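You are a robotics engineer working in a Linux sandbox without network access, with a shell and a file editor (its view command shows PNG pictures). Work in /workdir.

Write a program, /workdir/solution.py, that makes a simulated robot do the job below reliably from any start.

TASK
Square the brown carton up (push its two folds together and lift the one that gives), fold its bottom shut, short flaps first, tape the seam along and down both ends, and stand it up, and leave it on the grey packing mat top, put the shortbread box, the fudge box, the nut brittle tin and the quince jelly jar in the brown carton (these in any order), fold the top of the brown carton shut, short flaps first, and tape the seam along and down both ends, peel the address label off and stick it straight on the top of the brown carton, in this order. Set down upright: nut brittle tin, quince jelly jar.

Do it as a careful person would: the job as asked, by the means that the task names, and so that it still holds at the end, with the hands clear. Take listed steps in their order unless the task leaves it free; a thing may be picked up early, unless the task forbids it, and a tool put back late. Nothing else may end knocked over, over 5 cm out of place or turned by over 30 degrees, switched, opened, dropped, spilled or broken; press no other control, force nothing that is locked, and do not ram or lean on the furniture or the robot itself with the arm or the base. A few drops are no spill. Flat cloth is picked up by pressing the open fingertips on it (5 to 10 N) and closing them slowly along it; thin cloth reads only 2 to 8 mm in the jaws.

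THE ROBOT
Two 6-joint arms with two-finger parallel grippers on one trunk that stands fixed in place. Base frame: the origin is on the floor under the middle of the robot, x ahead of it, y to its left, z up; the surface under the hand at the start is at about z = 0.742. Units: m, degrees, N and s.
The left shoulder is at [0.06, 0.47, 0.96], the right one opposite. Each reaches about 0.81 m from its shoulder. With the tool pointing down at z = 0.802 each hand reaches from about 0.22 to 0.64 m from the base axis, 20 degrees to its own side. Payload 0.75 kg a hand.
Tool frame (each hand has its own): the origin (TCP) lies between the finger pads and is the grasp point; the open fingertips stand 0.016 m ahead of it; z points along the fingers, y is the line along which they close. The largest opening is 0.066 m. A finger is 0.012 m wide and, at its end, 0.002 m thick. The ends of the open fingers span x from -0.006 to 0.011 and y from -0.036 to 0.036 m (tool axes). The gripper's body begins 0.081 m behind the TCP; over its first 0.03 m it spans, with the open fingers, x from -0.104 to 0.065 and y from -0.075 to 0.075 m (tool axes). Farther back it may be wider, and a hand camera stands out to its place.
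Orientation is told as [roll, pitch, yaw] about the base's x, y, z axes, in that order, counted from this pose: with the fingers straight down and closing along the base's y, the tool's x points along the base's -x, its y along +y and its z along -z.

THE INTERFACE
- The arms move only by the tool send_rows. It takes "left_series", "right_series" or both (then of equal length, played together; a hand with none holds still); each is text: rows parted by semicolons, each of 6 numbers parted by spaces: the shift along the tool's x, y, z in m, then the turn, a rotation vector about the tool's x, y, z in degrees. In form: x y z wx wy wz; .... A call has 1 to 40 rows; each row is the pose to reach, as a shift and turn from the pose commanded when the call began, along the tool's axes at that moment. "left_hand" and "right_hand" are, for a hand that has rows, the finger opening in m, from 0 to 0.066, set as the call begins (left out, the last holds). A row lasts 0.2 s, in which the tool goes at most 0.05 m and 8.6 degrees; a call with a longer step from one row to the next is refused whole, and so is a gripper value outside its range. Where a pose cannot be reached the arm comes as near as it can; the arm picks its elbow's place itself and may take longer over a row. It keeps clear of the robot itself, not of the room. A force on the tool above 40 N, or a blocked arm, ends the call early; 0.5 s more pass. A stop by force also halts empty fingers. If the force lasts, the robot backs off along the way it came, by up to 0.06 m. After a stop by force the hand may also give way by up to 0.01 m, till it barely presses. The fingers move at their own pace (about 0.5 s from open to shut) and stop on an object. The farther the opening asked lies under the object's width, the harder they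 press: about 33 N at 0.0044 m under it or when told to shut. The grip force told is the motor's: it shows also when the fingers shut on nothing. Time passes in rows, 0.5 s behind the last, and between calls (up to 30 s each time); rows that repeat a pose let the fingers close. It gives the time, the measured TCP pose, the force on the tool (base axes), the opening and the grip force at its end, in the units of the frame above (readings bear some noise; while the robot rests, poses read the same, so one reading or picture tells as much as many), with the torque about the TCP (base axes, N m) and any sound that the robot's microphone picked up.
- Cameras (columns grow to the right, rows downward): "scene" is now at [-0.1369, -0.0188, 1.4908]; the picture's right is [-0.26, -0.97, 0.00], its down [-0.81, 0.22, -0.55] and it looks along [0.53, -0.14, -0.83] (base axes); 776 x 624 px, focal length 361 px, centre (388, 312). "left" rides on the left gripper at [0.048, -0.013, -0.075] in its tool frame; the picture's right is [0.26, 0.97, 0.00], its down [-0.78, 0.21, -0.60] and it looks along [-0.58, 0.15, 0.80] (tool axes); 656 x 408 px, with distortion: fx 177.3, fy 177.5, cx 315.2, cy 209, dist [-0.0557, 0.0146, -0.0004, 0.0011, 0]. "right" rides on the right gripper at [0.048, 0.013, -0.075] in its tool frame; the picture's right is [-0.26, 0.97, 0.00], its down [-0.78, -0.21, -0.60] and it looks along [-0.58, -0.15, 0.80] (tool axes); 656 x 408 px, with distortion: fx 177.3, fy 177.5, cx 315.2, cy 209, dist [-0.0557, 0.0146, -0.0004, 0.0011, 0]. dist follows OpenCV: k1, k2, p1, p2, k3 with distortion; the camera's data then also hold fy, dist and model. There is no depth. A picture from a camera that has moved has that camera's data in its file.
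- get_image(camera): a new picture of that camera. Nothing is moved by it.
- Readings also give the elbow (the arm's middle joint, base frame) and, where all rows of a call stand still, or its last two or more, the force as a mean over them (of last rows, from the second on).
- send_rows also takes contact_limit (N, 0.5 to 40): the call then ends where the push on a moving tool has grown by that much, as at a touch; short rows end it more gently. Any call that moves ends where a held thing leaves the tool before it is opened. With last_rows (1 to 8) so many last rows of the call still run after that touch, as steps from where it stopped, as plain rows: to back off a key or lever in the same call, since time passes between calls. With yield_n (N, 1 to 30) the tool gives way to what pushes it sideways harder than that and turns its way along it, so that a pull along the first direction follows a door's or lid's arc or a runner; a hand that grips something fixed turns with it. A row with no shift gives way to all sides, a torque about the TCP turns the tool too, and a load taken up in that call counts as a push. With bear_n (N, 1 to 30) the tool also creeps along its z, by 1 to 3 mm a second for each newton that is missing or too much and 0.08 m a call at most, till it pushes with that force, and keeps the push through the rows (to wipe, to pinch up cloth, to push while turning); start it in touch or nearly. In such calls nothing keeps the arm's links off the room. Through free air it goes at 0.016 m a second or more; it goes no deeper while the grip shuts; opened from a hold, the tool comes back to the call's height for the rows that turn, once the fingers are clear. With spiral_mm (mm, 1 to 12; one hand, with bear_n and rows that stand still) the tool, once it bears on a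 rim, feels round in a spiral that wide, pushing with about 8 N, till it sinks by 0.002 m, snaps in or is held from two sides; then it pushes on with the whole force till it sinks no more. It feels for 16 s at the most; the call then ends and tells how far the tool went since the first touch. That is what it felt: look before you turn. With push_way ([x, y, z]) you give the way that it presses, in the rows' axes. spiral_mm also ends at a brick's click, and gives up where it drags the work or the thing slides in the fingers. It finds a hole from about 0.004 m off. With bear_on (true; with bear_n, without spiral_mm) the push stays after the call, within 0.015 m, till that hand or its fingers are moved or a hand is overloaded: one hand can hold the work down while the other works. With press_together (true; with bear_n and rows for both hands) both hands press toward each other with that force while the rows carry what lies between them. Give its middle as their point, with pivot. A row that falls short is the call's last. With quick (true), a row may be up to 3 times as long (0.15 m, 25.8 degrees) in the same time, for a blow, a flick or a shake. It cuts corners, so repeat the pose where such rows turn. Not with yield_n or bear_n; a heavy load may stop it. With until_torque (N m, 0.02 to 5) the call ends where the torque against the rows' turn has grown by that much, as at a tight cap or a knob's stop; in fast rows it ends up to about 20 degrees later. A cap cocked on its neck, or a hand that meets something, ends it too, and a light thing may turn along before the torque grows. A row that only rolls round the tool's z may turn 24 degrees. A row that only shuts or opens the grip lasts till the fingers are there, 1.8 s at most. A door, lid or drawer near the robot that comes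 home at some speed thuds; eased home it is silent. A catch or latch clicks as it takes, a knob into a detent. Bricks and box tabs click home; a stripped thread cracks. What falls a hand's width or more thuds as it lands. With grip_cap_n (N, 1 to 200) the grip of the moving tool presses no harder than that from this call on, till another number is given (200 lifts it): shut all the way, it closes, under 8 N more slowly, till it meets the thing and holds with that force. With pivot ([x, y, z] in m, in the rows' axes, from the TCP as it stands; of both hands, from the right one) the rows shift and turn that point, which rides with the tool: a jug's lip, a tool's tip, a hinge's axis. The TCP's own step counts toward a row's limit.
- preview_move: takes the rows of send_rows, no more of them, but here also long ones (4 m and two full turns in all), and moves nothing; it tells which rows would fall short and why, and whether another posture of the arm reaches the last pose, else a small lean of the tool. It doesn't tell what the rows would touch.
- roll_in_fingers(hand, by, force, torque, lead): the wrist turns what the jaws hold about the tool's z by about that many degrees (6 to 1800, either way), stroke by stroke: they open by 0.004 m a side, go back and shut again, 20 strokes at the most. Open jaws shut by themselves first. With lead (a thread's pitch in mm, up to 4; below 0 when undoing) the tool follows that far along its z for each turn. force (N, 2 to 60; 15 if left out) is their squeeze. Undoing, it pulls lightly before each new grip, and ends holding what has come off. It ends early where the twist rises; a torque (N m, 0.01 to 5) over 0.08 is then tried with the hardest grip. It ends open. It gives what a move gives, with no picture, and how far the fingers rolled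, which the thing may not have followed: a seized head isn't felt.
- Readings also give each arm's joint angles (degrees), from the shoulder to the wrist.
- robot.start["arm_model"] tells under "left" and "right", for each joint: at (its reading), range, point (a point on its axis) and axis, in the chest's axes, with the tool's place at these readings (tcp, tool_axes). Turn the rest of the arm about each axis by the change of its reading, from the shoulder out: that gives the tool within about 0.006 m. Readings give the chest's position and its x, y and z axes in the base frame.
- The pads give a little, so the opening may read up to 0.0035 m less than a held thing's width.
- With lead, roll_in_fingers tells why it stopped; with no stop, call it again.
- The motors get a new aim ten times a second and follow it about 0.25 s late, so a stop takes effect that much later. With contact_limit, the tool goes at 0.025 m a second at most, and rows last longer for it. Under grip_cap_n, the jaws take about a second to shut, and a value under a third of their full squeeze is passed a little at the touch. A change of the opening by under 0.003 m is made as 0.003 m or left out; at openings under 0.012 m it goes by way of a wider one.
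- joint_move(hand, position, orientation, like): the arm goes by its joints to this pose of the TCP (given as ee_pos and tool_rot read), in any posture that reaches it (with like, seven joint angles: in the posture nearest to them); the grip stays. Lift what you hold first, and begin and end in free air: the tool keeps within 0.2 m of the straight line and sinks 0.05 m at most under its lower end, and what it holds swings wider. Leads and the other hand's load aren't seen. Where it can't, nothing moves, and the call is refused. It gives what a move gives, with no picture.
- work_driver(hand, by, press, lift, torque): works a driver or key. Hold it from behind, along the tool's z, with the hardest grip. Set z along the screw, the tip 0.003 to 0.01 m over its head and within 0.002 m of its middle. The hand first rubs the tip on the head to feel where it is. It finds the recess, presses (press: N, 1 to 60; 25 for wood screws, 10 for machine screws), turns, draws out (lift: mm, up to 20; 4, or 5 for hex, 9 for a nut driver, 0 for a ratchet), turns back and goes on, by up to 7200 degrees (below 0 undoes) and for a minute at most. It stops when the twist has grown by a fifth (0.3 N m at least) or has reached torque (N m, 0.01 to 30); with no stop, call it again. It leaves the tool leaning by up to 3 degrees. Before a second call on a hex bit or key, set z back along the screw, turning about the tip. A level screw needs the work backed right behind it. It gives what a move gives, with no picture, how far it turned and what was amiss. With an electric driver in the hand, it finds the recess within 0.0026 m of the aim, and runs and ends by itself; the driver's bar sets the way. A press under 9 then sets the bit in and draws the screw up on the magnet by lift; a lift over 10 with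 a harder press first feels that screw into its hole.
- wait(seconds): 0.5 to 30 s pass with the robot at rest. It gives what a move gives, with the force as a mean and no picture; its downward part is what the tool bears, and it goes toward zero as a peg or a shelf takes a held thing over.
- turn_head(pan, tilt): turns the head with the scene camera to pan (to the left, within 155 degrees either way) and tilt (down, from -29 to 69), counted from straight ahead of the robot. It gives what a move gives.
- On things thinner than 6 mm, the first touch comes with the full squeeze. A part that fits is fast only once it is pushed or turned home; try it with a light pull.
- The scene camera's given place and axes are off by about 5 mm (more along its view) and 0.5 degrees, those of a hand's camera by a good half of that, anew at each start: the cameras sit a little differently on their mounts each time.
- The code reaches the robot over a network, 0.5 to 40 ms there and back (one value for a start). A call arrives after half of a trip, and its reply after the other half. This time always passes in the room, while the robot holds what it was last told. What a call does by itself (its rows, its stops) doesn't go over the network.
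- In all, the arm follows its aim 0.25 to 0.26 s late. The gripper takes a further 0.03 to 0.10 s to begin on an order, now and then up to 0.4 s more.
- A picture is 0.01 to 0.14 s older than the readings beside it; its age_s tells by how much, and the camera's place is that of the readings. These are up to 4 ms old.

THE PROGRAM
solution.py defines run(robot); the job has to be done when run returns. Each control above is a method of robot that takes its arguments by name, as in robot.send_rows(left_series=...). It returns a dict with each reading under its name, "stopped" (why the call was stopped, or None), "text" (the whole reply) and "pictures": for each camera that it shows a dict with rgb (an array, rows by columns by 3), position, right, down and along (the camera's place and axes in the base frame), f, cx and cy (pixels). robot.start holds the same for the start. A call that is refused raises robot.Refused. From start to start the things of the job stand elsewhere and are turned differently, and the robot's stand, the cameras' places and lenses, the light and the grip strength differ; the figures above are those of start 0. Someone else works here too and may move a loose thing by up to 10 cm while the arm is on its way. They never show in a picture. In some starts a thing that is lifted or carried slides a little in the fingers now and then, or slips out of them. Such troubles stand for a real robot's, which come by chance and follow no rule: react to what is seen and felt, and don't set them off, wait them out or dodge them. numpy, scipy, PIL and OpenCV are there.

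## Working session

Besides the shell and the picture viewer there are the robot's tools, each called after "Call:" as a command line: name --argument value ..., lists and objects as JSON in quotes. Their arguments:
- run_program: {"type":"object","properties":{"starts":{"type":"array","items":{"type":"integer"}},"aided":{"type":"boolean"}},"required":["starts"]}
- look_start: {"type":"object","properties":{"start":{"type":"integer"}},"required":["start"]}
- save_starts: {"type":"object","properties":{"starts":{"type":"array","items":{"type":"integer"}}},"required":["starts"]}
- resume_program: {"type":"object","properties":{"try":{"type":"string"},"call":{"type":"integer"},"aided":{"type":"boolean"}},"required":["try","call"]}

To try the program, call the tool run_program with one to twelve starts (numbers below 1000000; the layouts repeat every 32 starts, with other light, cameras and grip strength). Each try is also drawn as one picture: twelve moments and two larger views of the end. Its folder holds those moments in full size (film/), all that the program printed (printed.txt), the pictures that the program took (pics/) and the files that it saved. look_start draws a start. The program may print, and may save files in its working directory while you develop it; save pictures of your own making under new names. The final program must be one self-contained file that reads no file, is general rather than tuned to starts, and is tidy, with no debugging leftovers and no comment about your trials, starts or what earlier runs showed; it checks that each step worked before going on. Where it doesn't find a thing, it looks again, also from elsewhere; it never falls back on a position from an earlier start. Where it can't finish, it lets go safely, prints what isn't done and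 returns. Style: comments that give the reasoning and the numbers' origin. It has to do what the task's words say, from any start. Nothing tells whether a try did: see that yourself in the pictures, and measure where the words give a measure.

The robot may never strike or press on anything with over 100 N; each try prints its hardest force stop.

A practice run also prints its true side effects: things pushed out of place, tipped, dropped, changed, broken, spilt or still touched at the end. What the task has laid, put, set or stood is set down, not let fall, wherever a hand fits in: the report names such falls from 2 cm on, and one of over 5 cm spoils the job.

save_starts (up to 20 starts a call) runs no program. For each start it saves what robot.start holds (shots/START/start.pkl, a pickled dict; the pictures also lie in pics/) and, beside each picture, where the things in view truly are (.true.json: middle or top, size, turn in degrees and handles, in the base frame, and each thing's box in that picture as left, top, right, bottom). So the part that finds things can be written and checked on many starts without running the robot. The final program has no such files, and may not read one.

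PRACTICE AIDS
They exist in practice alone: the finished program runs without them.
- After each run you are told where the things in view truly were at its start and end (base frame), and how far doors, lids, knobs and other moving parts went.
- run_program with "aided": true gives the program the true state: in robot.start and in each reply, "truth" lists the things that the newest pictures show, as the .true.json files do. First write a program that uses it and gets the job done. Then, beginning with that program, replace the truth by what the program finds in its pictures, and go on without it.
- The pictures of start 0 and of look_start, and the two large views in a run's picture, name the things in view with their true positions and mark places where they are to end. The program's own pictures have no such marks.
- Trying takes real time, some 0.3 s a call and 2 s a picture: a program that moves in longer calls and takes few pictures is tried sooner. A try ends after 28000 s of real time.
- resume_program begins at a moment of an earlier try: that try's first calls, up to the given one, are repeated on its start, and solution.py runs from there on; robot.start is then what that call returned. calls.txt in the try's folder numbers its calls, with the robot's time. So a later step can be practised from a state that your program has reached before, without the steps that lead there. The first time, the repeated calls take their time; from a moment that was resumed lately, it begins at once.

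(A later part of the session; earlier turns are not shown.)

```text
truly, parts that move: brown carton left wall turns from 90 (shut) to 0 (open) degrees: 2 at the start, 2 to 135 on the way, 88.2 at the end; brown carton left top flap turns from 90 (shut) to 0 (open) degrees: 0 at the start, -105.7 to 131.5 on the way, 90 at the end; brown carton front top flap turns from 90 (shut) to 0 (open) degrees: 0 at the start, -98.9 to 90.3 on the way, 90.2 at the end; brown carton back wall turns from 90 (shut) to 0 (open) degrees: 178 at the start, 45 to 178 on the way, 91.8 at the end; brown carton left bottom flap turns from 90 (shut) to 0 (open) degrees: 0 at the start, 0 to 172 on the way, 89.7 at the end; brown carton front bottom flap turns from 90 (shut) to 0 (open) degrees: 0 at the start, -3.2 to 90.7 on the way, 90 at the end; brown carton back top flap turns from 90 (shut) to 0 (open) degrees: 0 at the start, -107.2 to 90.3 on the way, 90.3 at the end; brown carton back bottom flap turns from 90 (shut) to 0 (open) degrees: 0 at the start, -10.9 to 90.7 on the way, 90 at the end

start 145: the program ran to its end; ended at 1230 s after 783 calls; force stops 0; side effects: none; picture: runs/088_start145/film.png
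truly, at the start (base frame, m): grey packing mat top top [0.46, -0.16, 0.741], turned -90.0 degrees; shortbread box middle [0.394, 0.18, 0.76], turned 66.0 degrees; brown carton inside top [0.401, -0.085, 0.82], turned -89.0 degrees; fudge box middle [0.326, 0.079, 0.758], turned 0.0 degrees; nut brittle tin middle [0.534, 0.133, 0.771], turned -114.0 degrees; quince jelly jar middle [0.504, 0.218, 0.769], turned 17.0 degrees; address label middle [0.675, 0.136, 0.815], turned -111.0 degrees; brown carton front bottom flap middle [0.356, -0.085, 0.743], turned to 0.0 degrees (shut 90.0, open 0.0); brown carton left bottom flap middle [0.36, -0.05, 0.75], turned to 0.0 degrees (shut 90.0, open 0.0); brown carton back bottom flap middle [0.358, -0.235, 0.752], turned to 0.0 degrees (shut 90.0, open 0.0); brown carton left wall middle [0.445, -0.049, 0.75], turned to 2.0 degrees (shut 90.0, open 0.0); brown carton back wall middle [0.447, -0.234, 0.752], turned to 178.0 degrees (shut 90.0, open 0.0); brown carton left top flap middle [0.53, -0.048, 0.75], turned to 0.0 degrees (shut 90.0, open 0.0); brown carton front top flap middle [0.534, -0.083, 0.743], turned to 0.0 degrees (shut 90.0, open 0.0); brown carton back top flap middle [0.536, -0.233, 0.752], turned to 0.0 degrees (shut 90.0, open 0.0); red tape gun middle [0.451, -0.489, 0.769], turned 8.0 degrees
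truly, at the end (base frame, m): brown carton middle [0.431, -0.199, 0.794], turned 156.0 degrees; address label middle [0.469, -0.097, 0.847], turned -114.0 degrees; red tape gun middle [0.457, -0.488, 0.769], turned 7.0 degrees; yellow dot key middle [0.321, -0.755, 0.749], turned 0.0 degrees; blue dot key middle [0.38, -0.755, 0.749], turned 0.0 degrees; brown carton front top flap middle [0.446, -0.165, 0.844], turned to 90.1 degrees (shut 90.0, open 0.0); pink dot key middle [0.425, -0.755, 0.749], turned 0.0 degrees
truly, parts that move: brown carton front bottom flap turns from 90 (shut) to 0 (open) degrees: 0 at the start, -2.8 to 90.6 on the way, 90 at the end; brown carton left bottom flap turns from 90 (shut) to 0 (open) degrees: 0 at the start, 0 to 172 on the way, 89.7 at the end; brown carton back bottom flap turns from 90 (shut) to 0 (open) degrees: 0 at the start, -11.1 to 90.6 on the way, 90 at the end; brown carton left wall turns from 90 (shut) to 0 (open) degrees: 2 at the start, 2 to 135 on the way, 87.6 at the end; brown carton back wall turns from 90 (shut) to 0 (open) degrees: 178 at the start, 45 to 178 on the way, 92.5 at the end; brown carton left top flap turns from 90 (shut) to 0 (open) degrees: 0 at the start, -99.7 to 132.2 on the way, 90 at the end; brown carton front top flap turns from 90 (shut) to 0 (open) degrees: 0 at the start, -98.9 to 90.3 on the way, 90.1 at the end; brown carton back top flap turns from 90 (shut) to 0 (open) degrees: 0 at the start, -108.4 to 90.3 on the way, 90.3 at the end
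Could not shut and tape the top: the tape gun is not where it was.

start 149: the program ran to its end; ended at 1179 s after 751 calls; force stops 0; side effects: none; picture: runs/088_start149/film.png
truly, at the start (base frame, m): grey packing mat top top [0.46, -0.21, 0.741], turned -90.0 degrees; shortbread box middle [0.355, 0.154, 0.76], turned -49.0 degrees; brown carton inside top [0.352, -0.18, 0.82], turned -84.0 degrees; fudge box middle [0.321, 0.043, 0.758], turned 24.0 degrees; nut brittle tin middle [0.506, 0.062, 0.771], turned 17.0 degrees; quince jelly jar middle [0.464, 0.151, 0.769], turned 172.0 degrees; address label middle [0.635, 0.091, 0.815], turned -122.0 degrees; brown carton back wall middle [0.412, -0.324, 0.752], turned to 178.0 degrees (shut 90.0, open 0.0); brown carton back top flap middle [0.5, -0.315, 0.752], turned to 0.0 degrees (shut 90.0, open 0.0); brown carton back bottom flap middle [0.323, -0.333, 0.752], turned to 0.0 degrees (shut 90.0, open 0.0); brown carton front top flap middle [0.485, -0.166, 0.743], turned to 0.0 degrees (shut 90.0, open 0.0); brown carton left wall middle [0.393, -0.14, 0.75], turned to 2.0 degrees (shut 90.0, open 0.0); brown carton left top flap middle [0.477, -0.132, 0.75], turned to 0.0 degrees (shut 90.0, open 0.0); brown carton front bottom flap middle [0.308, -0.184, 0.743], turned to 0.0 degrees (shut 90.0, open 0.0); brown carton left bottom flap middle [0.308, -0.149, 0.75], turned to 0.0 degrees (shut 90.0, open 0.0); carton leaflet middle [0.732, -0.262, 0.873], turned -92.0 degrees
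truly, at the end (base frame, m): brown carton middle [0.401, -0.196, 0.794], turned 142.0 degrees; grey packing mat top top [0.46, -0.21, 0.741], turned -90.0 degrees; address label middle [0.467, -0.113, 0.846], turned -128.0 degrees; red tape gun middle [0.486, -0.551, 0.769], turned 0.0 degrees; brown carton front top flap middle [0.424, -0.166, 0.844], turned to 90.2 degrees (shut 90.0, open 0.0); yellow dot key middle [0.321, -0.805, 0.749], turned 0.0 degrees; brown carton left top flap middle [0.506, -0.181, 0.841], turned to 90.0 degrees (shut 90.0, open 0.0); blue dot key middle [0.38, -0.805, 0.749], turned 0.0 degrees
truly, parts that move: brown carton back wall turns from 90 (shut) to 0 (open) degrees: 178 at the start, 45 to 178 on the way, 90.5 at the end; brown carton back top flap turns from 90 (shut) to 0 (open) degrees: 0 at the start, -105.5 to 90.3 on the way, 90.3 at the end; brown carton back bottom flap turns from 90 (shut) to 0 (open) degrees: 0 at the start, -11.3 to 91.1 on the way, 90.1 at the end; brown carton front top flap turns from 90 (shut) to 0 (open) degrees: 0 at the start, -100.8 to 90.3 on the way, 90.2 at the end; brown carton left wall turns from 90 (shut) to 0 (open) degrees: 2 at the start, 2 to 135 on the way, 89.5 at the end; brown carton left top flap turns from 90 (shut) to 0 (open) degrees: 0 at the start, -107.1 to 131.3 on the way, 90 at the end; brown carton front bottom flap turns from 90 (shut) to 0 (open) degrees: 0 at the start, -2 to 91 on the way, 90 at the end; brown carton left bottom flap turns from 90 (shut) to 0 (open) degrees: 0 at the start, -0.1 to 172 on the way, 89.7 at the end

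start 150: the program ran to its end; ended at 1193 s after 754 calls; force stops 0; side effects: none; picture: runs/088_start150/film.png
truly, at the start (base frame, m): grey packing mat top top [0.46, -0.16, 0.741], turned -90.0 degrees; shortbread box middle [0.38, 0.219, 0.76], turned 13.0 degrees; brown carton inside top [0.412, -0.136, 0.82], turned -75.0 degrees; fudge box middle [0.344, 0.12, 0.758], turned 151.0 degrees; nut brittle tin middle [0.47, 0.096, 0.771], turned 12.0 degrees; quince jelly jar middle [0.5, 0.175, 0.769], turned -110.0 degrees; address label middle [0.615, 0.166, 0.815], turned -76.0 degrees; brown carton left bottom flap middle [0.365, -0.112, 0.75], turned to 0.0 degrees (shut 90.0, open 0.0); brown carton left wall middle [0.447, -0.091, 0.75], turned to 2.0 degrees (shut 90.0, open 0.0); brown carton front bottom flap middle [0.37, -0.147, 0.743], turned to 0.0 degrees (shut 90.0, open 0.0); brown carton left top flap middle [0.529, -0.07, 0.75], turned to 0.0 degrees (shut 90.0, open 0.0); label feeder middle [0.64, 0.173, 0.777], turned -76.0 degrees; brown carton back bottom flap middle [0.407, -0.292, 0.752], turned to 0.0 degrees (shut 90.0, open 0.0); brown carton front top flap middle [0.542, -0.103, 0.743], turned to 0.0 degrees (shut 90.0, open 0.0); brown carton back wall middle [0.493, -0.27, 0.752], turned to 178.0 degrees (shut 90.0, open 0.0)
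truly, at the end (base frame, m): brown carton middle [0.405, -0.204, 0.794], turned 142.0 degrees; address label middle [0.463, -0.113, 0.847], turned -127.0 degrees; red tape gun middle [0.45, -0.473, 0.769], turned -2.0 degrees; yellow dot key middle [0.321, -0.755, 0.749], turned 0.0 degrees; blue dot key middle [0.38, -0.755, 0.749], turned 0.0 degrees; brown carton front top flap middle [0.429, -0.174, 0.844], turned to 90.2 degrees (shut 90.0, open 0.0); pink dot key middle [0.425, -0.755, 0.749], turned 0.0 degrees; red dot key middle [0.487, -0.755, 0.749], turned 0.0 degrees
truly, parts that move: brown carton left bottom flap turns from 90 (shut) to 0 (open) degrees: 0 at the start, -0.9 to 172 on the way, 89.7 at the end; brown carton left wall turns from 90 (shut) to 0 (open) degrees: 2 at the start, 2 to 135 on the way, 87.4 at the end; brown carton front bottom flap turns from 90 (shut) to 0 (open) degrees: 0 at the start, -3.1 to 90.7 on the way, 90 at the end; brown carton left top flap turns from 90 (shut) to 0 (open) degrees: 0 at the start, -107.8 to 136.3 on the way, 90 at the end; brown carton back bottom flap turns from 90 (shut) to 0 (open) degrees: 0 at the start, -1.9 to 90.6 on the way, 90 at the end; brown carton front top flap turns from 90 (shut) to 0 (open) degrees: 0 at the start, -100.1 to 90.3 on the way, 90.2 at the end; brown carton back wall turns from 90 (shut) to 0 (open) degrees: 178 at the start, 45 to 178 on the way, 92.6 at the end; brown carton back top flap turns from 90 (shut) to 0 (open) degrees: 0 at the start, -108.1 to 90.3 on the way, 90.3 at the end

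start 153: the program ran to its end; ended at 1249 s after 768 calls; force stops 0; side effects: none; picture: runs/088_start153/film.png
truly, at the start (base frame, m): grey packing mat top top [0.46, -0.16, 0.741], turned -90.0 degrees; shortbread box middle [0.381, 0.214, 0.76], turned 134.0 degrees; brown carton inside top [0.415, -0.085, 0.82], turned -90.0 degrees; fudge box middle [0.343, 0.097, 0.758], turned 146.0 degrees; nut brittle tin middle [0.478, 0.1, 0.771], turned -19.0 degrees; quince jelly jar middle [0.485, 0.2, 0.769], turned -90.0 degrees; address label middle [0.58, 0.15, 0.815], turned -90.0 degrees; brown carton back bottom flap middle [0.371, -0.235, 0.752], turned to 0.0 degrees (shut 90.0, open 0.0); brown carton front bottom flap middle [0.371, -0.085, 0.743], turned to 0.0 degrees (shut 90.0, open 0.0); brown carton left bottom flap middle [0.375, -0.05, 0.75], turned to 0.0 degrees (shut 90.0, open 0.0); brown carton back wall middle [0.46, -0.235, 0.752], turned to 178.0 degrees (shut 90.0, open 0.0); brown carton left wall middle [0.46, -0.05, 0.75], turned to 2.0 degrees (shut 90.0, open 0.0); brown carton back top flap middle [0.549, -0.235, 0.752], turned to 0.0 degrees (shut 90.0, open 0.0); brown carton front top flap middle [0.549, -0.085, 0.743], turned to 0.0 degrees (shut 90.0, open 0.0); brown carton left top flap middle [0.545, -0.05, 0.75], turned to 0.0 degrees (shut 90.0, open 0.0); red tape gun middle [0.479, -0.463, 0.769], turned 5.0 degrees
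truly, at the end (base frame, m): brown carton middle [0.404, -0.199, 0.794], turned 141.0 degrees; address label middle [0.466, -0.109, 0.847], turned -129.0 degrees; red tape gun middle [0.475, -0.462, 0.769], turned 5.0 degrees; yellow dot key middle [0.322, -0.755, 0.749], turned 0.0 degrees; blue dot key middle [0.38, -0.755, 0.749], turned 0.0 degrees; brown carton front top flap middle [0.428, -0.169, 0.844], turned to 90.2 degrees (shut 90.0, open 0.0); pink dot key middle [0.425, -0.755, 0.749], turned 0.0 degrees
truly, parts that move: brown carton back bottom flap turns from 90 (shut) to 0 (open) degrees: 0 at the start, -12 to 90.7 on the way, 90 at the end; brown carton front bottom flap turns from 90 (shut) to 0 (open) degrees: 0 at the start, -9.4 to 90.7 on the way, 90 at the end; brown carton left bottom flap turns from 90 (shut) to 0 (open) degrees: 0 at the start, -0.3 to 172 on the way, 89.7 at the end; brown carton back wall turns from 90 (shut) to 0 (open) degrees: 178 at the start, 50.4 to 178 on the way, 92.6 at the end; brown carton left wall turns from 90 (shut) to 0 (open) degrees: 2 at the start, 2 to 129.6 on the way, 87.4 at the end; brown carton back top flap turns from 90 (shut) to 0 (open) degrees: 0 at the start, -99.5 to 90.3 on the way, 90.3 at the end; brown carton front top flap turns from 90 (shut) to 0 (open) degrees: 0 at the start, -98.6 to 90.3 on the way, 90.2 at the end; brown carton left top flap turns from 90 (shut) to 0 (open) degrees: 0 at the start, -105.9 to 136.3 on the way, 90 at the end

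start 154: the program ran to its end; ended at 1236 s after 799 calls; force stops 0; side effects: none; picture: runs/088_start154/film.png
truly, at the start (base frame, m): brown carton middle [0.46, -0.035, 0.743], turned -90.0 degrees; grey packing mat top top [0.46, -0.11, 0.741], turned -90.0 degrees; shortbread box middle [0.315, 0.218, 0.76], turned 80.0 degrees; brown carton inside top [0.415, -0.035, 0.82], turned -90.0 degrees; fudge box middle [0.446, 0.148, 0.758], turned -69.0 degrees; nut brittle tin middle [0.624, 0.066, 0.772], turned 6.0 degrees; quince jelly jar middle [0.51, 0.304, 0.769], turned 176.0 degrees; address label middle [0.58, 0.2, 0.815], turned -90.0 degrees; brown carton front bottom flap middle [0.371, -0.035, 0.743], turned to 0.0 degrees (shut 90.0, open 0.0); brown carton back bottom flap middle [0.371, -0.185, 0.752], turned to 0.0 degrees (shut 90.0, open 0.0); brown carton left bottom flap middle [0.375, 0.0, 0.75], turned to 0.0 degrees (shut 90.0, open 0.0); label feeder middle [0.606, 0.2, 0.777], turned -90.0 degrees; brown carton left wall middle [0.46, 0.0, 0.75], turned to 2.0 degrees (shut 90.0, open 0.0); brown carton back wall middle [0.46, -0.185, 0.752], turned to 178.0 degrees (shut 90.0, open 0.0); brown carton left top flap middle [0.545, 0.0, 0.75], turned to 0.0 degrees (shut 90.0, open 0.0); brown carton front top flap middle [0.549, -0.035, 0.743], turned to 0.0 degrees (shut 90.0, open 0.0)
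truly, at the end (base frame, m): brown carton middle [0.407, -0.198, 0.794], turned 143.0 degrees; address label middle [0.468, -0.111, 0.846], turned -126.0 degrees; yellow dot key middle [0.322, -0.705, 0.749], turned 0.0 degrees; red tape gun middle [0.476, -0.411, 0.769], turned 6.0 degrees; blue dot key middle [0.38, -0.705, 0.749], turned 0.0 degrees; pink dot key middle [0.425, -0.705, 0.749], turned 0.0 degrees; brown carton front top flap middle [0.43, -0.167, 0.844], turned to 90.2 degrees (shut 90.0, open 0.0); red dot key middle [0.487, -0.705, 0.749], turned 0.0 degrees; green dot key middle [0.539, -0.705, 0.749], turned 0.0 degrees
truly, parts that move: brown carton front bottom flap turns from 90 (shut) to 0 (open) degrees: 0 at the start, -4.3 to 90.6 on the way, 90 at the end; brown carton back bottom flap turns from 90 (shut) to 0 (open) degrees: 0 at the start, -11.9 to 90.6 on the way, 90 at the end; brown carton left bottom flap turns from 90 (shut) to 0 (open) degrees: 0 at the start, 0 to 172 on the way, 89.7 at the end; brown carton left wall turns from 90 (shut) to 0 (open) degrees: 2 at the start, 2 to 135 on the way, 87.5 at the end; brown carton back wall turns from 90 (shut) to 0 (open) degrees: 178 at the start, 45 to 178 on the way, 92.5 at the end; brown carton left top flap turns from 90 (shut) to 0 (open) degrees: 0 at the start, -105.5 to 136.3 on the way, 90 at the end; brown carton front top flap turns from 90 (shut) to 0 (open) degrees: 0 at the start, -100.3 to 90.3 on the way, 90.2 at the end; brown carton back top flap turns from 90 (shut) to 0 (open) degrees: 0 at the start, -104 to 90.3 on the way, 90.3 at the end
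Could not pack the goods: the shortbread box is not where it was.

start 156: the program ran to its end; ended at 1485 s after 943 calls; force stops 0; side effects: parcel back top is still touched; parcel gun is still touched; picture: runs/088_start156/film.png
truly, at the start (base frame, m): brown carton middle [0.462, -0.055, 0.743], turned -94.0 degrees; grey packing mat top top [0.46, -0.11, 0.741], turned -90.0 degrees; shortbread box middle [0.357, 0.248, 0.76], turned -18.0 degrees; brown carton inside top [0.417, -0.052, 0.82], turned -94.0 degrees; fudge box middle [0.365, 0.148, 0.758], turned -1.0 degrees; nut brittle tin middle [0.456, 0.15, 0.771], turned 137.0 degrees; quince jelly jar middle [0.493, 0.251, 0.769], turned -95.0 degrees; address label middle [0.598, 0.225, 0.815], turned -124.0 degrees; brown carton front bottom flap middle [0.373, -0.049, 0.743], turned to 0.0 degrees (shut 90.0, open 0.0); brown carton left bottom flap middle [0.379, -0.014, 0.75], turned to 0.0 degrees (shut 90.0, open 0.0); brown carton back bottom flap middle [0.363, -0.199, 0.752], turned to 0.0 degrees (shut 90.0, open 0.0); brown carton left wall middle [0.464, -0.02, 0.75], turned to 2.0 degrees (shut 90.0, open 0.0); brown carton back wall middle [0.451, -0.205, 0.752], turned to 178.0 degrees (shut 90.0, open 0.0); label feeder middle [0.619, 0.211, 0.777], turned -124.0 degrees; brown carton left top flap middle [0.549, -0.026, 0.75], turned to 0.0 degrees (shut 90.0, open 0.0); brown carton front top flap middle [0.55, -0.061, 0.743], turned to 0.0 degrees (shut 90.0, open 0.0)
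truly, at the end (base frame, m): brown carton middle [0.407, -0.194, 0.794], turned 140.0 degrees; quince jelly jar middle [0.482, -0.1, 0.774], turned -178.0 degrees; address label middle [0.598, 0.225, 0.815], turned -124.0 degrees; brown carton back top flap middle [0.477, -0.101, 0.844], turned to 90.3 degrees (shut 90.0, open 0.0); brown carton back wall middle [0.501, -0.072, 0.794], turned to 92.6 degrees (shut 90.0, open 0.0); red tape gun middle [0.222, -0.082, 1.053], turned -29.0 degrees; brown carton front top flap middle [0.432, -0.165, 0.844], turned to 90.2 degrees (shut 90.0, open 0.0); brown carton back bottom flap middle [0.477, -0.102, 0.743], turned to 90.0 degrees (shut 90.0, open 0.0); brown carton right wall middle [0.369, -0.061, 0.794], turned to 87.4 degrees (shut 90.0, open 0.0); label feeder middle [0.619, 0.211, 0.777], turned -124.0 degrees; carton leaflet middle [0.822, -0.119, 0.873], turned -92.0 degrees
truly, parts that move: brown carton front bottom flap turns from 90 (shut) to 0 (open) degrees: 0 at the start, -2.4 to 90.7 on the way, 90 at the end; brown carton left bottom flap turns from 90 (shut) to 0 (open) degrees: 0 at the start, -0.1 to 172 on the way, 89.7 at the end; brown carton back bottom flap turns from 90 (shut) to 0 (open) degrees: 0 at the start, -2.4 to 90.6 on the way, 90 at the end; brown carton left wall turns from 90 (shut) to 0 (open) degrees: 2 at the start, 2 to 135 on the way, 87.4 at the end; brown carton back wall turns from 90 (shut) to 0 (open) degrees: 178 at the start, 45 to 178 on the way, 92.6 at the end; brown carton left top flap turns from 90 (shut) to 0 (open) degrees: 0 at the start, -102.9 to 136.3 on the way, 90 at the end; brown carton front top flap turns from 90 (shut) to 0 (open) degrees: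 0 at the start, -98 to 90.3 on the way, 90.2 at the end; brown carton back top flap turns from 90 (shut) to 0 (open) degrees: 0 at the start, -105.7 to 90.3 on the way, 90.3 at the end
The fudge box slipped from the fingers.
Could not pack the goods: stopped in row 6 (left hand): the held thing left the tool; the commanded pose is now the measured one.
The fudge box slipped from the fingers.
Could not pack the goods: stopped in row 14 (left hand): the held thing left the tool; the commanded pose is now the measured one.
Could not shut and tape the top: the strip of tape has a gap.
Could not shut and tape the top: the tape gun has caught on the carton.
Could not shut and tape the top: the tape gun has caught on the carton.
Could not shut and tape the top: out of time.
Could not shut and tape the top: out of time.

start 129: the program ran to its end; ended at 1312 s after 844 calls; force stops 0; side effects: none; picture: runs/088_start129/film.png
truly, at the start (base frame, m): grey packing mat top top [0.51, -0.21, 0.741], turned -90.0 degrees; shortbread box middle [0.509, 0.157, 0.76], turned -5.0 degrees; brown carton inside top [0.471, -0.161, 0.82], turned -96.0 degrees; fudge box middle [0.42, 0.076, 0.758], turned -5.0 degrees; nut brittle tin middle [0.52, 0.05, 0.771], turned -85.0 degrees; quince jelly jar middle [0.325, -0.031, 0.769], turned 73.0 degrees; address label middle [0.639, 0.149, 0.815], turned -93.0 degrees; brown carton back bottom flap middle [0.411, -0.306, 0.752], turned to 0.0 degrees (shut 90.0, open 0.0); brown carton front bottom flap middle [0.427, -0.157, 0.743], turned to 0.0 degrees (shut 90.0, open 0.0); brown carton left bottom flap middle [0.434, -0.122, 0.75], turned to 0.0 degrees (shut 90.0, open 0.0); brown carton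 back wall middle [0.5, -0.315, 0.752], turned to 178.0 degrees (shut 90.0, open 0.0); brown carton left wall middle [0.519, -0.131, 0.75], turned to 2.0 degrees (shut 90.0, open 0.0); brown carton back top flap middle [0.588, -0.324, 0.752], turned to 0.0 degrees (shut 90.0, open 0.0); brown carton front top flap middle [0.603, -0.175, 0.743], turned to 0.0 degrees (shut 90.0, open 0.0); brown carton left top flap middle [0.603, -0.139, 0.75], turned to 0.0 degrees (shut 90.0, open 0.0)
truly, at the end (base frame, m): brown carton middle [0.462, -0.217, 0.794], turned 144.0 degrees; grey packing mat top top [0.51, -0.21, 0.741], turned -90.0 degrees; address label middle [0.519, -0.13, 0.846], turned -126.0 degrees; brown carton front top flap middle [0.484, -0.187, 0.844], turned to 90.1 degrees (shut 90.0, open 0.0); red tape gun middle [0.566, -0.555, 0.769], turned 16.0 degrees; yellow dot key middle [0.372, -0.805, 0.749], turned 0.0 degrees
truly, parts that move: brown carton back bottom flap turns from 90 (shut) to 0 (open) degrees: 0 at the start, -11.4 to 90.6 on the way, 90 at the end; brown carton front bottom flap turns from 90 (shut) to 0 (open) degrees: 0 at the start, -3.8 to 90.6 on the way, 90 at the end; brown carton left bottom flap turns from 90 (shut) to 0 (open) degrees: 0 at the start, -0.8 to 172 on the way, 89.7 at the end; brown carton back wall turns from 90 (shut) to 0 (open) degrees: 178 at the start, 45 to 178 on the way, 92.6 at the end; brown carton left wall turns from 90 (shut) to 0 (open) degrees: 2 at the start, 2 to 135 on the way, 87.4 at the end; brown carton back top flap turns from 90 (shut) to 0 (open) degrees: 0 at the start, -110.9 to 90.3 on the way, 90.3 at the end; brown carton front top flap turns from 90 (shut) to 0 (open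) degrees: 0 at the start, -99.2 to 90.3 on the way, 90.1 at the end; brown carton left top flap turns from 90 (shut) to 0 (open) degrees: 0 at the start, -96.4 to 131.3 on the way, 90 at the end
Could not shut and tape the top: the tape gun is not where it was.

start 131: the program ran to its end; ended at 579 s after 370 calls; force stops 0; side effects: none; picture: runs/088_start131/film.png
truly, at the start (base frame, m): brown carton middle [0.46, -0.035, 0.743], turned -90.0 degrees; grey packing mat top top [0.46, -0.11, 0.741], turned -90.0 degrees; shortbread box middle [0.375, 0.25, 0.76], turned -2.0 degrees; brown carton inside top [0.415, -0.035, 0.82], turned -90.0 degrees; fudge box middle [0.316, 0.156, 0.758], turned 25.0 degrees; nut brittle tin middle [0.424, 0.127, 0.771], turned -161.0 degrees; quince jelly jar middle [0.48, 0.274, 0.769], turned -54.0 degrees; address label middle [0.58, 0.2, 0.815], turned -90.0 degrees; brown carton front bottom flap middle [0.371, -0.035, 0.743], turned to 0.0 degrees (shut 90.0, open 0.0); brown carton left bottom flap middle [0.375, 0.0, 0.75], turned to 0.0 degrees (shut 90.0, open 0.0); brown carton back bottom flap middle [0.371, -0.185, 0.752], turned to 0.0 degrees (shut 90.0, open 0.0); brown carton left wall middle [0.46, 0.0, 0.75], turned to 2.0 degrees (shut 90.0, open 0.0); brown carton back wall middle [0.46, -0.185, 0.752], turned to 178.0 degrees (shut 90.0, open 0.0); label feeder middle [0.606, 0.2, 0.777], turned -90.0 degrees; brown carton left top flap middle [0.545, 0.0, 0.75], turned to 0.0 degrees (shut 90.0, open 0.0); brown carton front top flap middle [0.549, -0.035, 0.743], turned to 0.0 degrees (shut 90.0, open 0.0)
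truly, at the end (base frame, m): brown carton middle [0.415, -0.18, 0.868], turned -34.0 degrees; grey packing mat top top [0.46, -0.11, 0.741], turned -90.0 degrees; shortbread box middle [0.375, 0.25, 0.76], turned -2.0 degrees; brown carton inside top [0.457, -0.117, 0.913], turned -34.0 degrees; fudge box middle [0.316, 0.156, 0.758], turned 25.0 degrees; nut brittle tin middle [0.424, 0.127, 0.771], turned -161.0 degrees; quince jelly jar middle [0.48, 0.274, 0.769], turned -54.0 degrees; address label middle [0.58, 0.2, 0.815], turned -90.0 degrees; yellow dot key middle [0.321, -0.705, 0.749], turned 0.0 degrees; blue dot key middle [0.38, -0.705, 0.749], turned 0.0 degrees; brown carton front bottom flap middle [0.436, -0.149, 0.918], turned to 90.5 degrees (shut 90.0, open 0.0); pink dot key middle [0.425, -0.705, 0.749], turned 0.0 degrees; red dot key middle [0.487, -0.705, 0.749], turned 0.0 degrees; brown carton right bottom flap middle [0.523, -0.158, 0.908], turned to 100.1 degrees (shut 90.0, open 0.0); brown carton front top flap middle [0.415, -0.18, 0.779], turned to 0.8 degrees (shut 90.0, open 0.0)
truly, parts that move: brown carton front bottom flap turns from 90 (shut) to 0 (open) degrees: 0 at the start, -3.5 to 90.6 on the way, 90.5 at the end; brown carton left bottom flap turns from 90 (shut) to 0 (open) degrees: 0 at the start, 0 to 172 on the way, 100.6 at the end; brown carton back bottom flap turns from 90 (shut) to 0 (open) degrees: 0 at the start, -10.8 to 90.6 on the way, 90.5 at the end; brown carton left wall turns from 90 (shut) to 0 (open) degrees: 2 at the start, 2 to 135 on the way, 87.4 at the end; brown carton back wall turns from 90 (shut) to 0 (open) degrees: 178 at the start, 45 to 178 on the way, 92.6 at the end; brown carton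 left top flap turns from 90 (shut) to 0 (open) degrees: 0 at the start, 0 to 0 on the way, 0 at the end; brown carton front top flap turns from 90 (shut) to 0 (open) degrees: 0 at the start, -1.1 to 1.6 on the way, 0.8 at the end; brown carton back top flap turns from 90 (shut) to 0 (open) degrees: 0 at the start, -0.8 to 1.8 on the way, 0.6 at the end
Could not shut and tape the bottom: stopped (right hand): the held thing left the tool; the commanded pose is now the measured one.
Could not shut and tape the bottom: the tape gun is not to be seen.
Could not shut and tape the bottom: the tape gun is not to be seen.
Could not shut and tape the bottom: the tape gun is not to be seen.
Could not shut and tape the bottom: the tape gun is not to be seen.
```

```bash
cd /workdir; for d in runs/088_*; do echo "== $d $(grep MARK $d/log.txt | tail -1 | cut -c1-70)"; grep "STUCK\|CRASH\|GAVE\|STOP\|ELSEW" $d/log.txt | cut -c1-140; grep TAPE $d/log.txt | awk '{printf "%s%s ", $1, $4}'; echo; done
```

```text
== runs/088_start129 === MARK 13  call 844 t 1312 real 2511
STOP 68 stopped in row 7 (left hand): the force on the tool changed by as much as was asked; the commanded pose now li
STOP 197 stopped in row 2 (right hand): the held thing left the tool; the commanded pose is now the measured one
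STOP 199 stopped in row 2 (right hand): the held thing left the tool; the commanded pose is now the measured one
STOP 216 stopped in row 2 (right hand): the held thing left the tool; the commanded pose is now the measured one
STOP 488 stopped in row 7 (left hand): the force on the tool changed by as much as was asked; the commanded pose now li
STOP 523 stopped in row 7 (left hand): the force on the tool changed by as much as was asked; the commanded pose now li
STUCK 649 shut and tape the top the tape gun is not where it was
#343..############# #347############### #765..############# #769############### 
== runs/088_start131 === MARK 5 shut and tape the bottom call 145 t 232 real 402
STOP 91 stopped in row 6 (right hand): the force on the tool changed by as much as was asked; the commanded pose now l
STOP 93 stopped in row 3 (right hand): the force on the tool changed by as much as was asked; the commanded pose now l
STOP 95 stopped in row 4 (right hand): the force on the tool changed by as much as was asked; the commanded pose now l
STOP 97 stopped in row 5 (right hand): the force on the tool changed by as much as was asked; the commanded pose now l
STOP 176 stopped in row 2 (right hand): the held thing left the tool; the commanded pose is now the measured one
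STOP 190 stopped in row 2 (right hand): the held thing left the tool; the commanded pose is now the measured one
STOP 192 stopped in row 2 (right hand): the held thing left the tool; the commanded pose is now the measured one
STOP 297 stopped (right hand): the held thing left the tool; the commanded pose is now the measured one
STUCK 297 shut and tape the bottom stopped (right hand): the held thing left the tool; the commanded pose is now the measured one
STUCK 321 shut and tape the bottom the tape gun is not to be seen
STUCK 337 shut and tape the bottom the tape gun is not to be seen
STUCK 353 shut and tape the bottom the tape gun is not to be seen
STUCK 369 shut and tape the bottom the tape gun is not to be seen
GAVE UP

== runs/088_start140 === MARK 13  call 759 t 1200 real 2403
STOP 195 stopped in row 1 (right hand): the held thing left the tool; the commanded pose is now the measured one
STOP 197 stopped in row 2 (right hand): the held thing left the tool; the commanded pose is now the measured one
#335..############# #339############### #709..############# #713############### 
== runs/088_start141 === MARK 13  call 761 t 1203 real 2315
STOP 455 stopped in row 7 (left hand): the force on the tool changed by as much as was asked; the commanded pose now li
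STOP 488 stopped in row 7 (right hand): the force on the tool changed by as much as was asked; the commanded pose now l
STOP 527 stopped in row 7 (right hand): the force on the tool changed by as much as was asked; the commanded pose now l
#336..############# #340############### #687..############# #691############### 
== runs/088_start143 === MARK 13  call 839 t 1342 real 2574
STOP 245 stopped in row 2 (right hand): the held thing left the tool; the commanded pose is now the measured one
STOP 261 stopped in row 2 (right hand): the held thing left the tool; the commanded pose is now the measured one
STOP 482 stopped in row 7 (right hand): the force on the tool changed by as much as was asked; the commanded pose now l
STOP 500 stopped in row 7 (left hand): the force on the tool changed by as much as was asked; the commanded pose now li
STOP 559 stopped in row 7 (right hand): the force on the tool changed by as much as was asked; the commanded pose now l
STOP 600 stopped in row 7 (right hand): the force on the tool changed by as much as was asked; the commanded pose now l
#388..############# #392############### #762..############# #766############### 
== runs/088_start145 === MARK 13  call 783 t 1230 real 2355
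STOP 415 stopped in row 7 (left hand): the force on the tool changed by as much as was asked; the commanded pose now li
STOP 416 stopped in row 1 (left hand): the force on the tool changed by as much as was asked; the commanded pose now li
STOP 452 stopped in row 7 (left hand): the force on the tool changed by as much as was asked; the commanded pose now li
STOP 522 stopped in row 7 (left hand): the force on the tool changed by as much as was asked; the commanded pose now li
STUCK 608 shut and tape the top the tape gun is not where it was
#321..############# #325############### #710..############# #714############### 
== runs/088_start149 === MARK 13  call 748 t 1179 real 2233
STOP 183 stopped in row 2 (right hand): the held thing left the tool; the commanded pose is now the measured one
STOP 198 stopped in row 2 (right hand): the held thing left the tool; the commanded pose is now the measured one
STOP 443 stopped in row 7 (left hand): the force on the tool changed by as much as was asked; the commanded pose now li
STOP 514 stopped in row 7 (left hand): the force on the tool changed by as much as was asked; the commanded pose now li
STOP 515 stopped in row 2 (left hand): the force on the tool changed by as much as was asked; the commanded pose now li
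#324..############# #328############### #683..############# #687############### 
== runs/088_start150 === MARK 13  call 754 t 1193 real 2383
STOP 195 stopped in row 2 (right hand): the held thing left the tool; the commanded pose is now the measured one
STOP 197 stopped in row 1 (right hand): the held thing left the tool; the commanded pose is now the measured one
STOP 424 stopped in row 7 (left hand): the force on the tool changed by as much as was asked; the commanded pose now li
STOP 456 stopped in row 7 (left hand): the force on the tool changed by as much as was asked; the commanded pose now li
STOP 471 stopped in row 7 (right hand): the force on the tool changed by as much as was asked; the commanded pose now l
STOP 492 stopped in row 7 (left hand): the force on the tool changed by as much as was asked; the commanded pose now li
STOP 507 stopped in row 7 (right hand): the force on the tool changed by as much as was asked; the commanded pose now l
#330..############# #334############### #693..############# #697############### 
== runs/088_start152 === MARK 13  call 799 t 1272 real 2526
STOP 63 stopped in row 7 (left hand): the force on the tool changed by as much as was asked; the commanded pose now li
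STOP 192 stopped in row 2 (right hand): the held thing left the tool; the commanded pose is now the measured one
STOP 206 stopped in row 2 (right hand): the held thing left the tool; the commanded pose is now the measured one
STOP 437 stopped in row 5 (right hand): the force on the tool changed by as much as was asked; the commanded pose now l
STOP 438 stopped in row 2 (right hand): the force on the tool changed by as much as was asked; the commanded pose now l
STUCK 444 pack the goods the shortbread box does not go down into its place
STOP 446 stopped in row 1 (right hand): the force on the tool changed by as much as was asked; the commanded pose now l
STOP 477 stopped in row 7 (left hand): the force on the tool changed by as much as was asked; the commanded pose now li
STOP 511 stopped in row 7 (left hand): the force on the tool changed by as much as was asked; the commanded pose now li
STOP 512 stopped in row 2 (left hand): the force on the tool changed by as much as was asked; the commanded pose now li
STOP 531 stopped in row 7 (right hand): the force on the tool changed by as much as was asked; the commanded pose now l
STOP 570 stopped in row 7 (right hand): the force on the tool changed by as much as was asked; the commanded pose now l
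#335..############# #339############### #725..############# #729############### 
== runs/088_start153 === MARK 13  call 768 t 1249 real 2331
STOP 216 stopped in row 2 (right hand): the held thing left the tool; the commanded pose is now the measured one
STOP 464 stopped in row 7 (left hand): the force on the tool changed by as much as was asked; the commanded pose now li
#335..############# #339############### #699..############# #703############### 
== runs/088_start154 === MARK 13  call 799 t 1236 real 2306
STOP 68 stopped in row 7 (left hand): the force on the tool changed by as much as was asked; the commanded pose now li
STOP 193 stopped in row 2 (right hand): the held thing left the tool; the commanded pose is now the measured one
STOP 195 stopped in row 2 (right hand): the held thing left the tool; the commanded pose is now the measured one
STOP 209 stopped in row 2 (right hand): the held thing left the tool; the commanded pose is now the measured one
STOP 211 stopped in row 2 (right hand): the held thing left the tool; the commanded pose is now the measured one
STOP 437 stopped in row 7 (left hand): the force on the tool changed by as much as was asked; the commanded pose now li
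STOP 473 stopped in row 7 (left hand): the force on the tool changed by as much as was asked; the commanded pose now li
STUCK 480 pack the goods the shortbread box is not where it was
STOP 519 stopped in row 7 (left hand): the force on the tool changed by as much as was asked; the commanded pose now li
STOP 554 stopped in row 7 (left hand): the force on the tool changed by as much as was asked; the commanded pose now li
#337..############# #341############### #732..############# #736############### 
== runs/088_start156 === MARK 10 shut and tape the top call 641 t 1032 real 1959
STOP 195 stopped in row 2 (right hand): the held thing left the tool; the commanded pose is now the measured one
STOP 209 stopped in row 2 (right hand): the held thing left the tool; the commanded pose is now the measured one
STOP 211 stopped in row 2 (right hand): the held thing left the tool; the commanded pose is now the measured one
STOP 212 stopped in row 1 (right hand): the held thing left the tool; the commanded pose is now the measured one
STOP 423 stopped in row 6 (left hand): the held thing left the tool; the commanded pose is now the measured one
STUCK 423 pack the goods stopped in row 6 (left hand): the held thing left the tool; the commanded pose is now the measured one
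STOP 440 stopped in row 14 (left hand): the held thing left the tool; the commanded pose is now the measured one
STUCK 440 pack the goods stopped in row 14 (left hand): the held thing left the tool; the commanded pose is now the measured one
STOP 570 stopped in row 7 (left hand): the force on the tool changed by as much as was asked; the commanded pose now li
STUCK 766 shut and tape the top the strip of tape has a gap
STUCK 852 shut and tape the top the tape gun has caught on the carton
STUCK 939 shut and tape the top the tape gun has caught on the carton
STUCK 940 shut and tape the top out of time
STUCK 941 shut and tape the top out of time
GAVE UP
#328..############# #332############### #758..############# #762..############# #766..############# TAPEgun TAPEgun 
```

```bash
cd /workdir && ./lg 131 'swung' 60 150 | grep -v " st \[" | head -34; ./lg 131 '#28[0-9] st' 8 130;  python3 tmp/V.py '088_start131/views/0298*' '088_start131/views/03[01]?_thing_tap*' '088_start131/views/0322*'; sed -n '/^GUN_HOLD/,/^def take_gun/p' dev/steps.py
```

```text
== runs/088_start131
swung [-92 26] 24.1
#275 pressed | l e[5 5 0] F[5 -4 22] w0 r e[7 -2 -2] F[-0 -3 2] w24
#295 torn | l e[5 5 0] F[0 -2 21] w0 r e[-0 1 3] F[0 6 -4] w23
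STOP 297 stopped (right hand): the held thing left the tool; the commanded pose is now the measured one
TEXT 297 heard: thud
TEXT 297 stopped (right hand): the held thing left the tool; the commanded pose is now the measured one
STUCK 297 shut and tape the bottom stopped (right hand): the held thing left the tool; the commanded pose is now the measured one
heard snap
#307 SEE c[460 -117 867] yaw-34 zt0 sk88 f[90 91 97 94 0 0 0 0] shown .26 
#308 thing nut brittle tin [423 129 0] score 1.19 
#308 thing quince jelly jar [480 276 0] score 1.18 
#308 thing fudge box [315 159 25] score 1.16 
#308 thing shortbread box [375 253 -2] score 1.02 
#308 thing label feeder [605 202 -0] score 1.14 
#308 thing tape gun [542 -563 123] score .15 
#311 thing tape gun [598 -599 106] score .18 
#314 thing tape gun [592 -559 128] score .18 
#315 thing tape gun [584 -601 116] score .17 
#318 thing tape gun [595 -602 109] score .18 
#321 thing tape gun [557 -583 123] score .17 
STUCK 321 shut and tape the bottom the tape gun is not to be seen
#323 SEE c[460 -117 867] yaw-34 zt0 sk88 f[90 91 97 94 0 0 0 0] shown .27 
#324 thing nut brittle tin [423 129 0] score 1.19 
#324 thing quince jelly jar [480 276 0] score 1.17 
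#324 thing fudge box [315 159 25] score 1.16 
#324 thing shortbread box [375 253 -2] score 1.01 
#324 thing label feeder [605 202 -1] score 1.13 
#324 thing tape gun [580 -609 120] score .14 
#327 thing tape gun [599 -598 106] score .15 
#330 thing tape gun [568 -592 122] score .15 
#331 thing tape gun [600 -593 104] score .16 
#334 thing tape gun [596 -602 110] score .17 
#337 thing tape gun [557 -583 123] score .17 
== runs/088_start131
#281 st [133 -4 3 0 0 0] [134 1 -9 6 2] m.34 F[0 1 0] 
#283 st [127 -4 3 -4 0 4] [130 -1 -11 5 3] m.35 F[-3 11 -9] rip
#285 st [127 -4 3 -6 0 7] [127 -6 -11 5 4] m.35 F[-5 4 -10] 
#287 st [127 -4 3 -9 0 9] [127 -4 -11 6 5] m.35 F[-8 4 -9] 
#289 st [127 -14 3 -9 0 10] [126 -2 -16 5 4] m.34 F[-9 -1 -2] 
#291 st [127 -27 3 -9 0 9] [126 -0 -26 5 4] m.34 F[-7 5 -0] rip
#293 st [127 -40 3 -9 0 7] [125 -0 -46 7 5] m.35 F[-7 4 0] rip
#295 torn | l e[5 5 0] F[0 -2 21] w0 r e[-0 1 3] F[0 6 -4] w23
GUN_HOLD = (GUN_GRIP, aim(0, -17, 180))  # the tool in the gun's frame


def handle_grip(gun, roll):
    return placed(gun.frame(), (GUN_GRIP * gun.mirror, aim(0, 0, roll)))


def grip_handle(b, roll):
    above = raised(handle_grip(whereabouts(b, "tape gun"), roll), 0.11)
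    b.jump("right", *above, like=solve_joints("right", *above))
    b.move("right", raised(above, -0.03), jaws=0.066)
    gun = recheck(b, "right", b.things["tape gun"], 0.15)
    b.move("right", raised(handle_grip(gun, roll), 0.04), jaws=0.045)
    b.settle("right")
    recheck(b, "right", gun, 0.075)
    b.move("right", handle_grip(gun, roll), step=0.015)
    b.settle("right")
    b.grip("right", 0.0); show(b, 'grip')
    if not 0.017 < b.opening("right") < 0.028 and not FAKE:
        raise Stuck("the right hand missed the tape gun's handle")
    return gun


def let_go_of_gun(b, gun):
    b.holding = None
    b.grip("right", 0.045)
    b.shift("right", 0.1 * EZ)
    b.things["tape gun"] = gun


def shift_gun(b, to):
    """Slide and turn the gun on the table: all the way, or as far as the wrist allows."""
    def way(gun, share):
        by = vec(*(to.foot - gun.foot)[:2], wrap(to.yaw - gun.yaw))
        return [gun.at(*(vec(*gun.foot[:2], gun.yaw) + part * by)) for part in np.linspace(0, share, 6)]

    def slide_the_gun(share, roll):
        return [handle_grip(gun, roll) for gun in way(whereabouts(b, "tape gun"), share)]

    share, roll = choose("right", slide_the_gun, product((1, 0.5), (0, 180)), enough=2).option
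    guns = way(grip_handle(b, roll), share)
    b.move("right", *[handle_grip(gun, roll) for gun in guns], step=0.01)
    let_go_of_gun(b, guns[-1])
    park(b, "right")


def place_gun(b, to, distance, turns):
    """See to it that the gun lies the right side up, within `distance` of a place and `turns` of its direction."""
    for _ in range(4):
        gun = whereabouts(b, "tape gun")
        if np.linalg.norm(gun.foot - to.foot) > distance or not turns[0] < wrap(gun.yaw - to.yaw) < turns[1]:
            shift_gun(b, to)
        elif isinstance(gun, OverturnedGun):
            take_gun(b)
            lay_gun(b)
        else:
            return
        see_things(b, "tape gun")
    raise Stuck("the tape gun does not get into its place")


def ready_gun(b):
    """The roll has to lie on the camera's side of the hand; the wrist reaches that only with the gun near and turned to the left."""
    home = b.gun_home.at(min(b.gun_home.foot[0], 0.53), b.gun_home.foot[1], b.gun_home.yaw)
    handy = heading(handle_grip(home, 0)[0] - SHOULDER["right"]) + 25
    place_gun(b, home.at(*home.foot[:2], max(handy, wrap(home.yaw))), 0.025, (-5, 20))


def gun_swing(gun, roll=180):
    """The hand's way up from the table: the heavy roll stays behind and comes to hang under the fingers."""
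    p, R = handle_grip(gun, roll)
    return [(p + 0.2 * sin(a) * EZ + 0.1 * (1 - cos(a)) * flat(gun.yaw), R) for a in range(0, 91, 15)]


def gun_postures(b):
    """With the fingers pointing up, the gun swings back until its roll rests on a finger, which is a hold that repeats.

    In case it slips, this is done over the free table between the carton and the rack, 0.5 right of the mat's middle.
    """
    azimuth = min(-2, heading(vec(0.5, (b.mat[1] - 0.5 - 0.33) / 2, 0) - SHOULDER["right"]))
    return [vec(azimuth, *q) for q in ((3, 82, 0, 85, 80), (2, 100, 0, 33, 0), (0, 112, 0, -27, 0), (0, 109, 0, -94, 0), (0, 105, 0, -40, 0))]


def take_gun(b):
```

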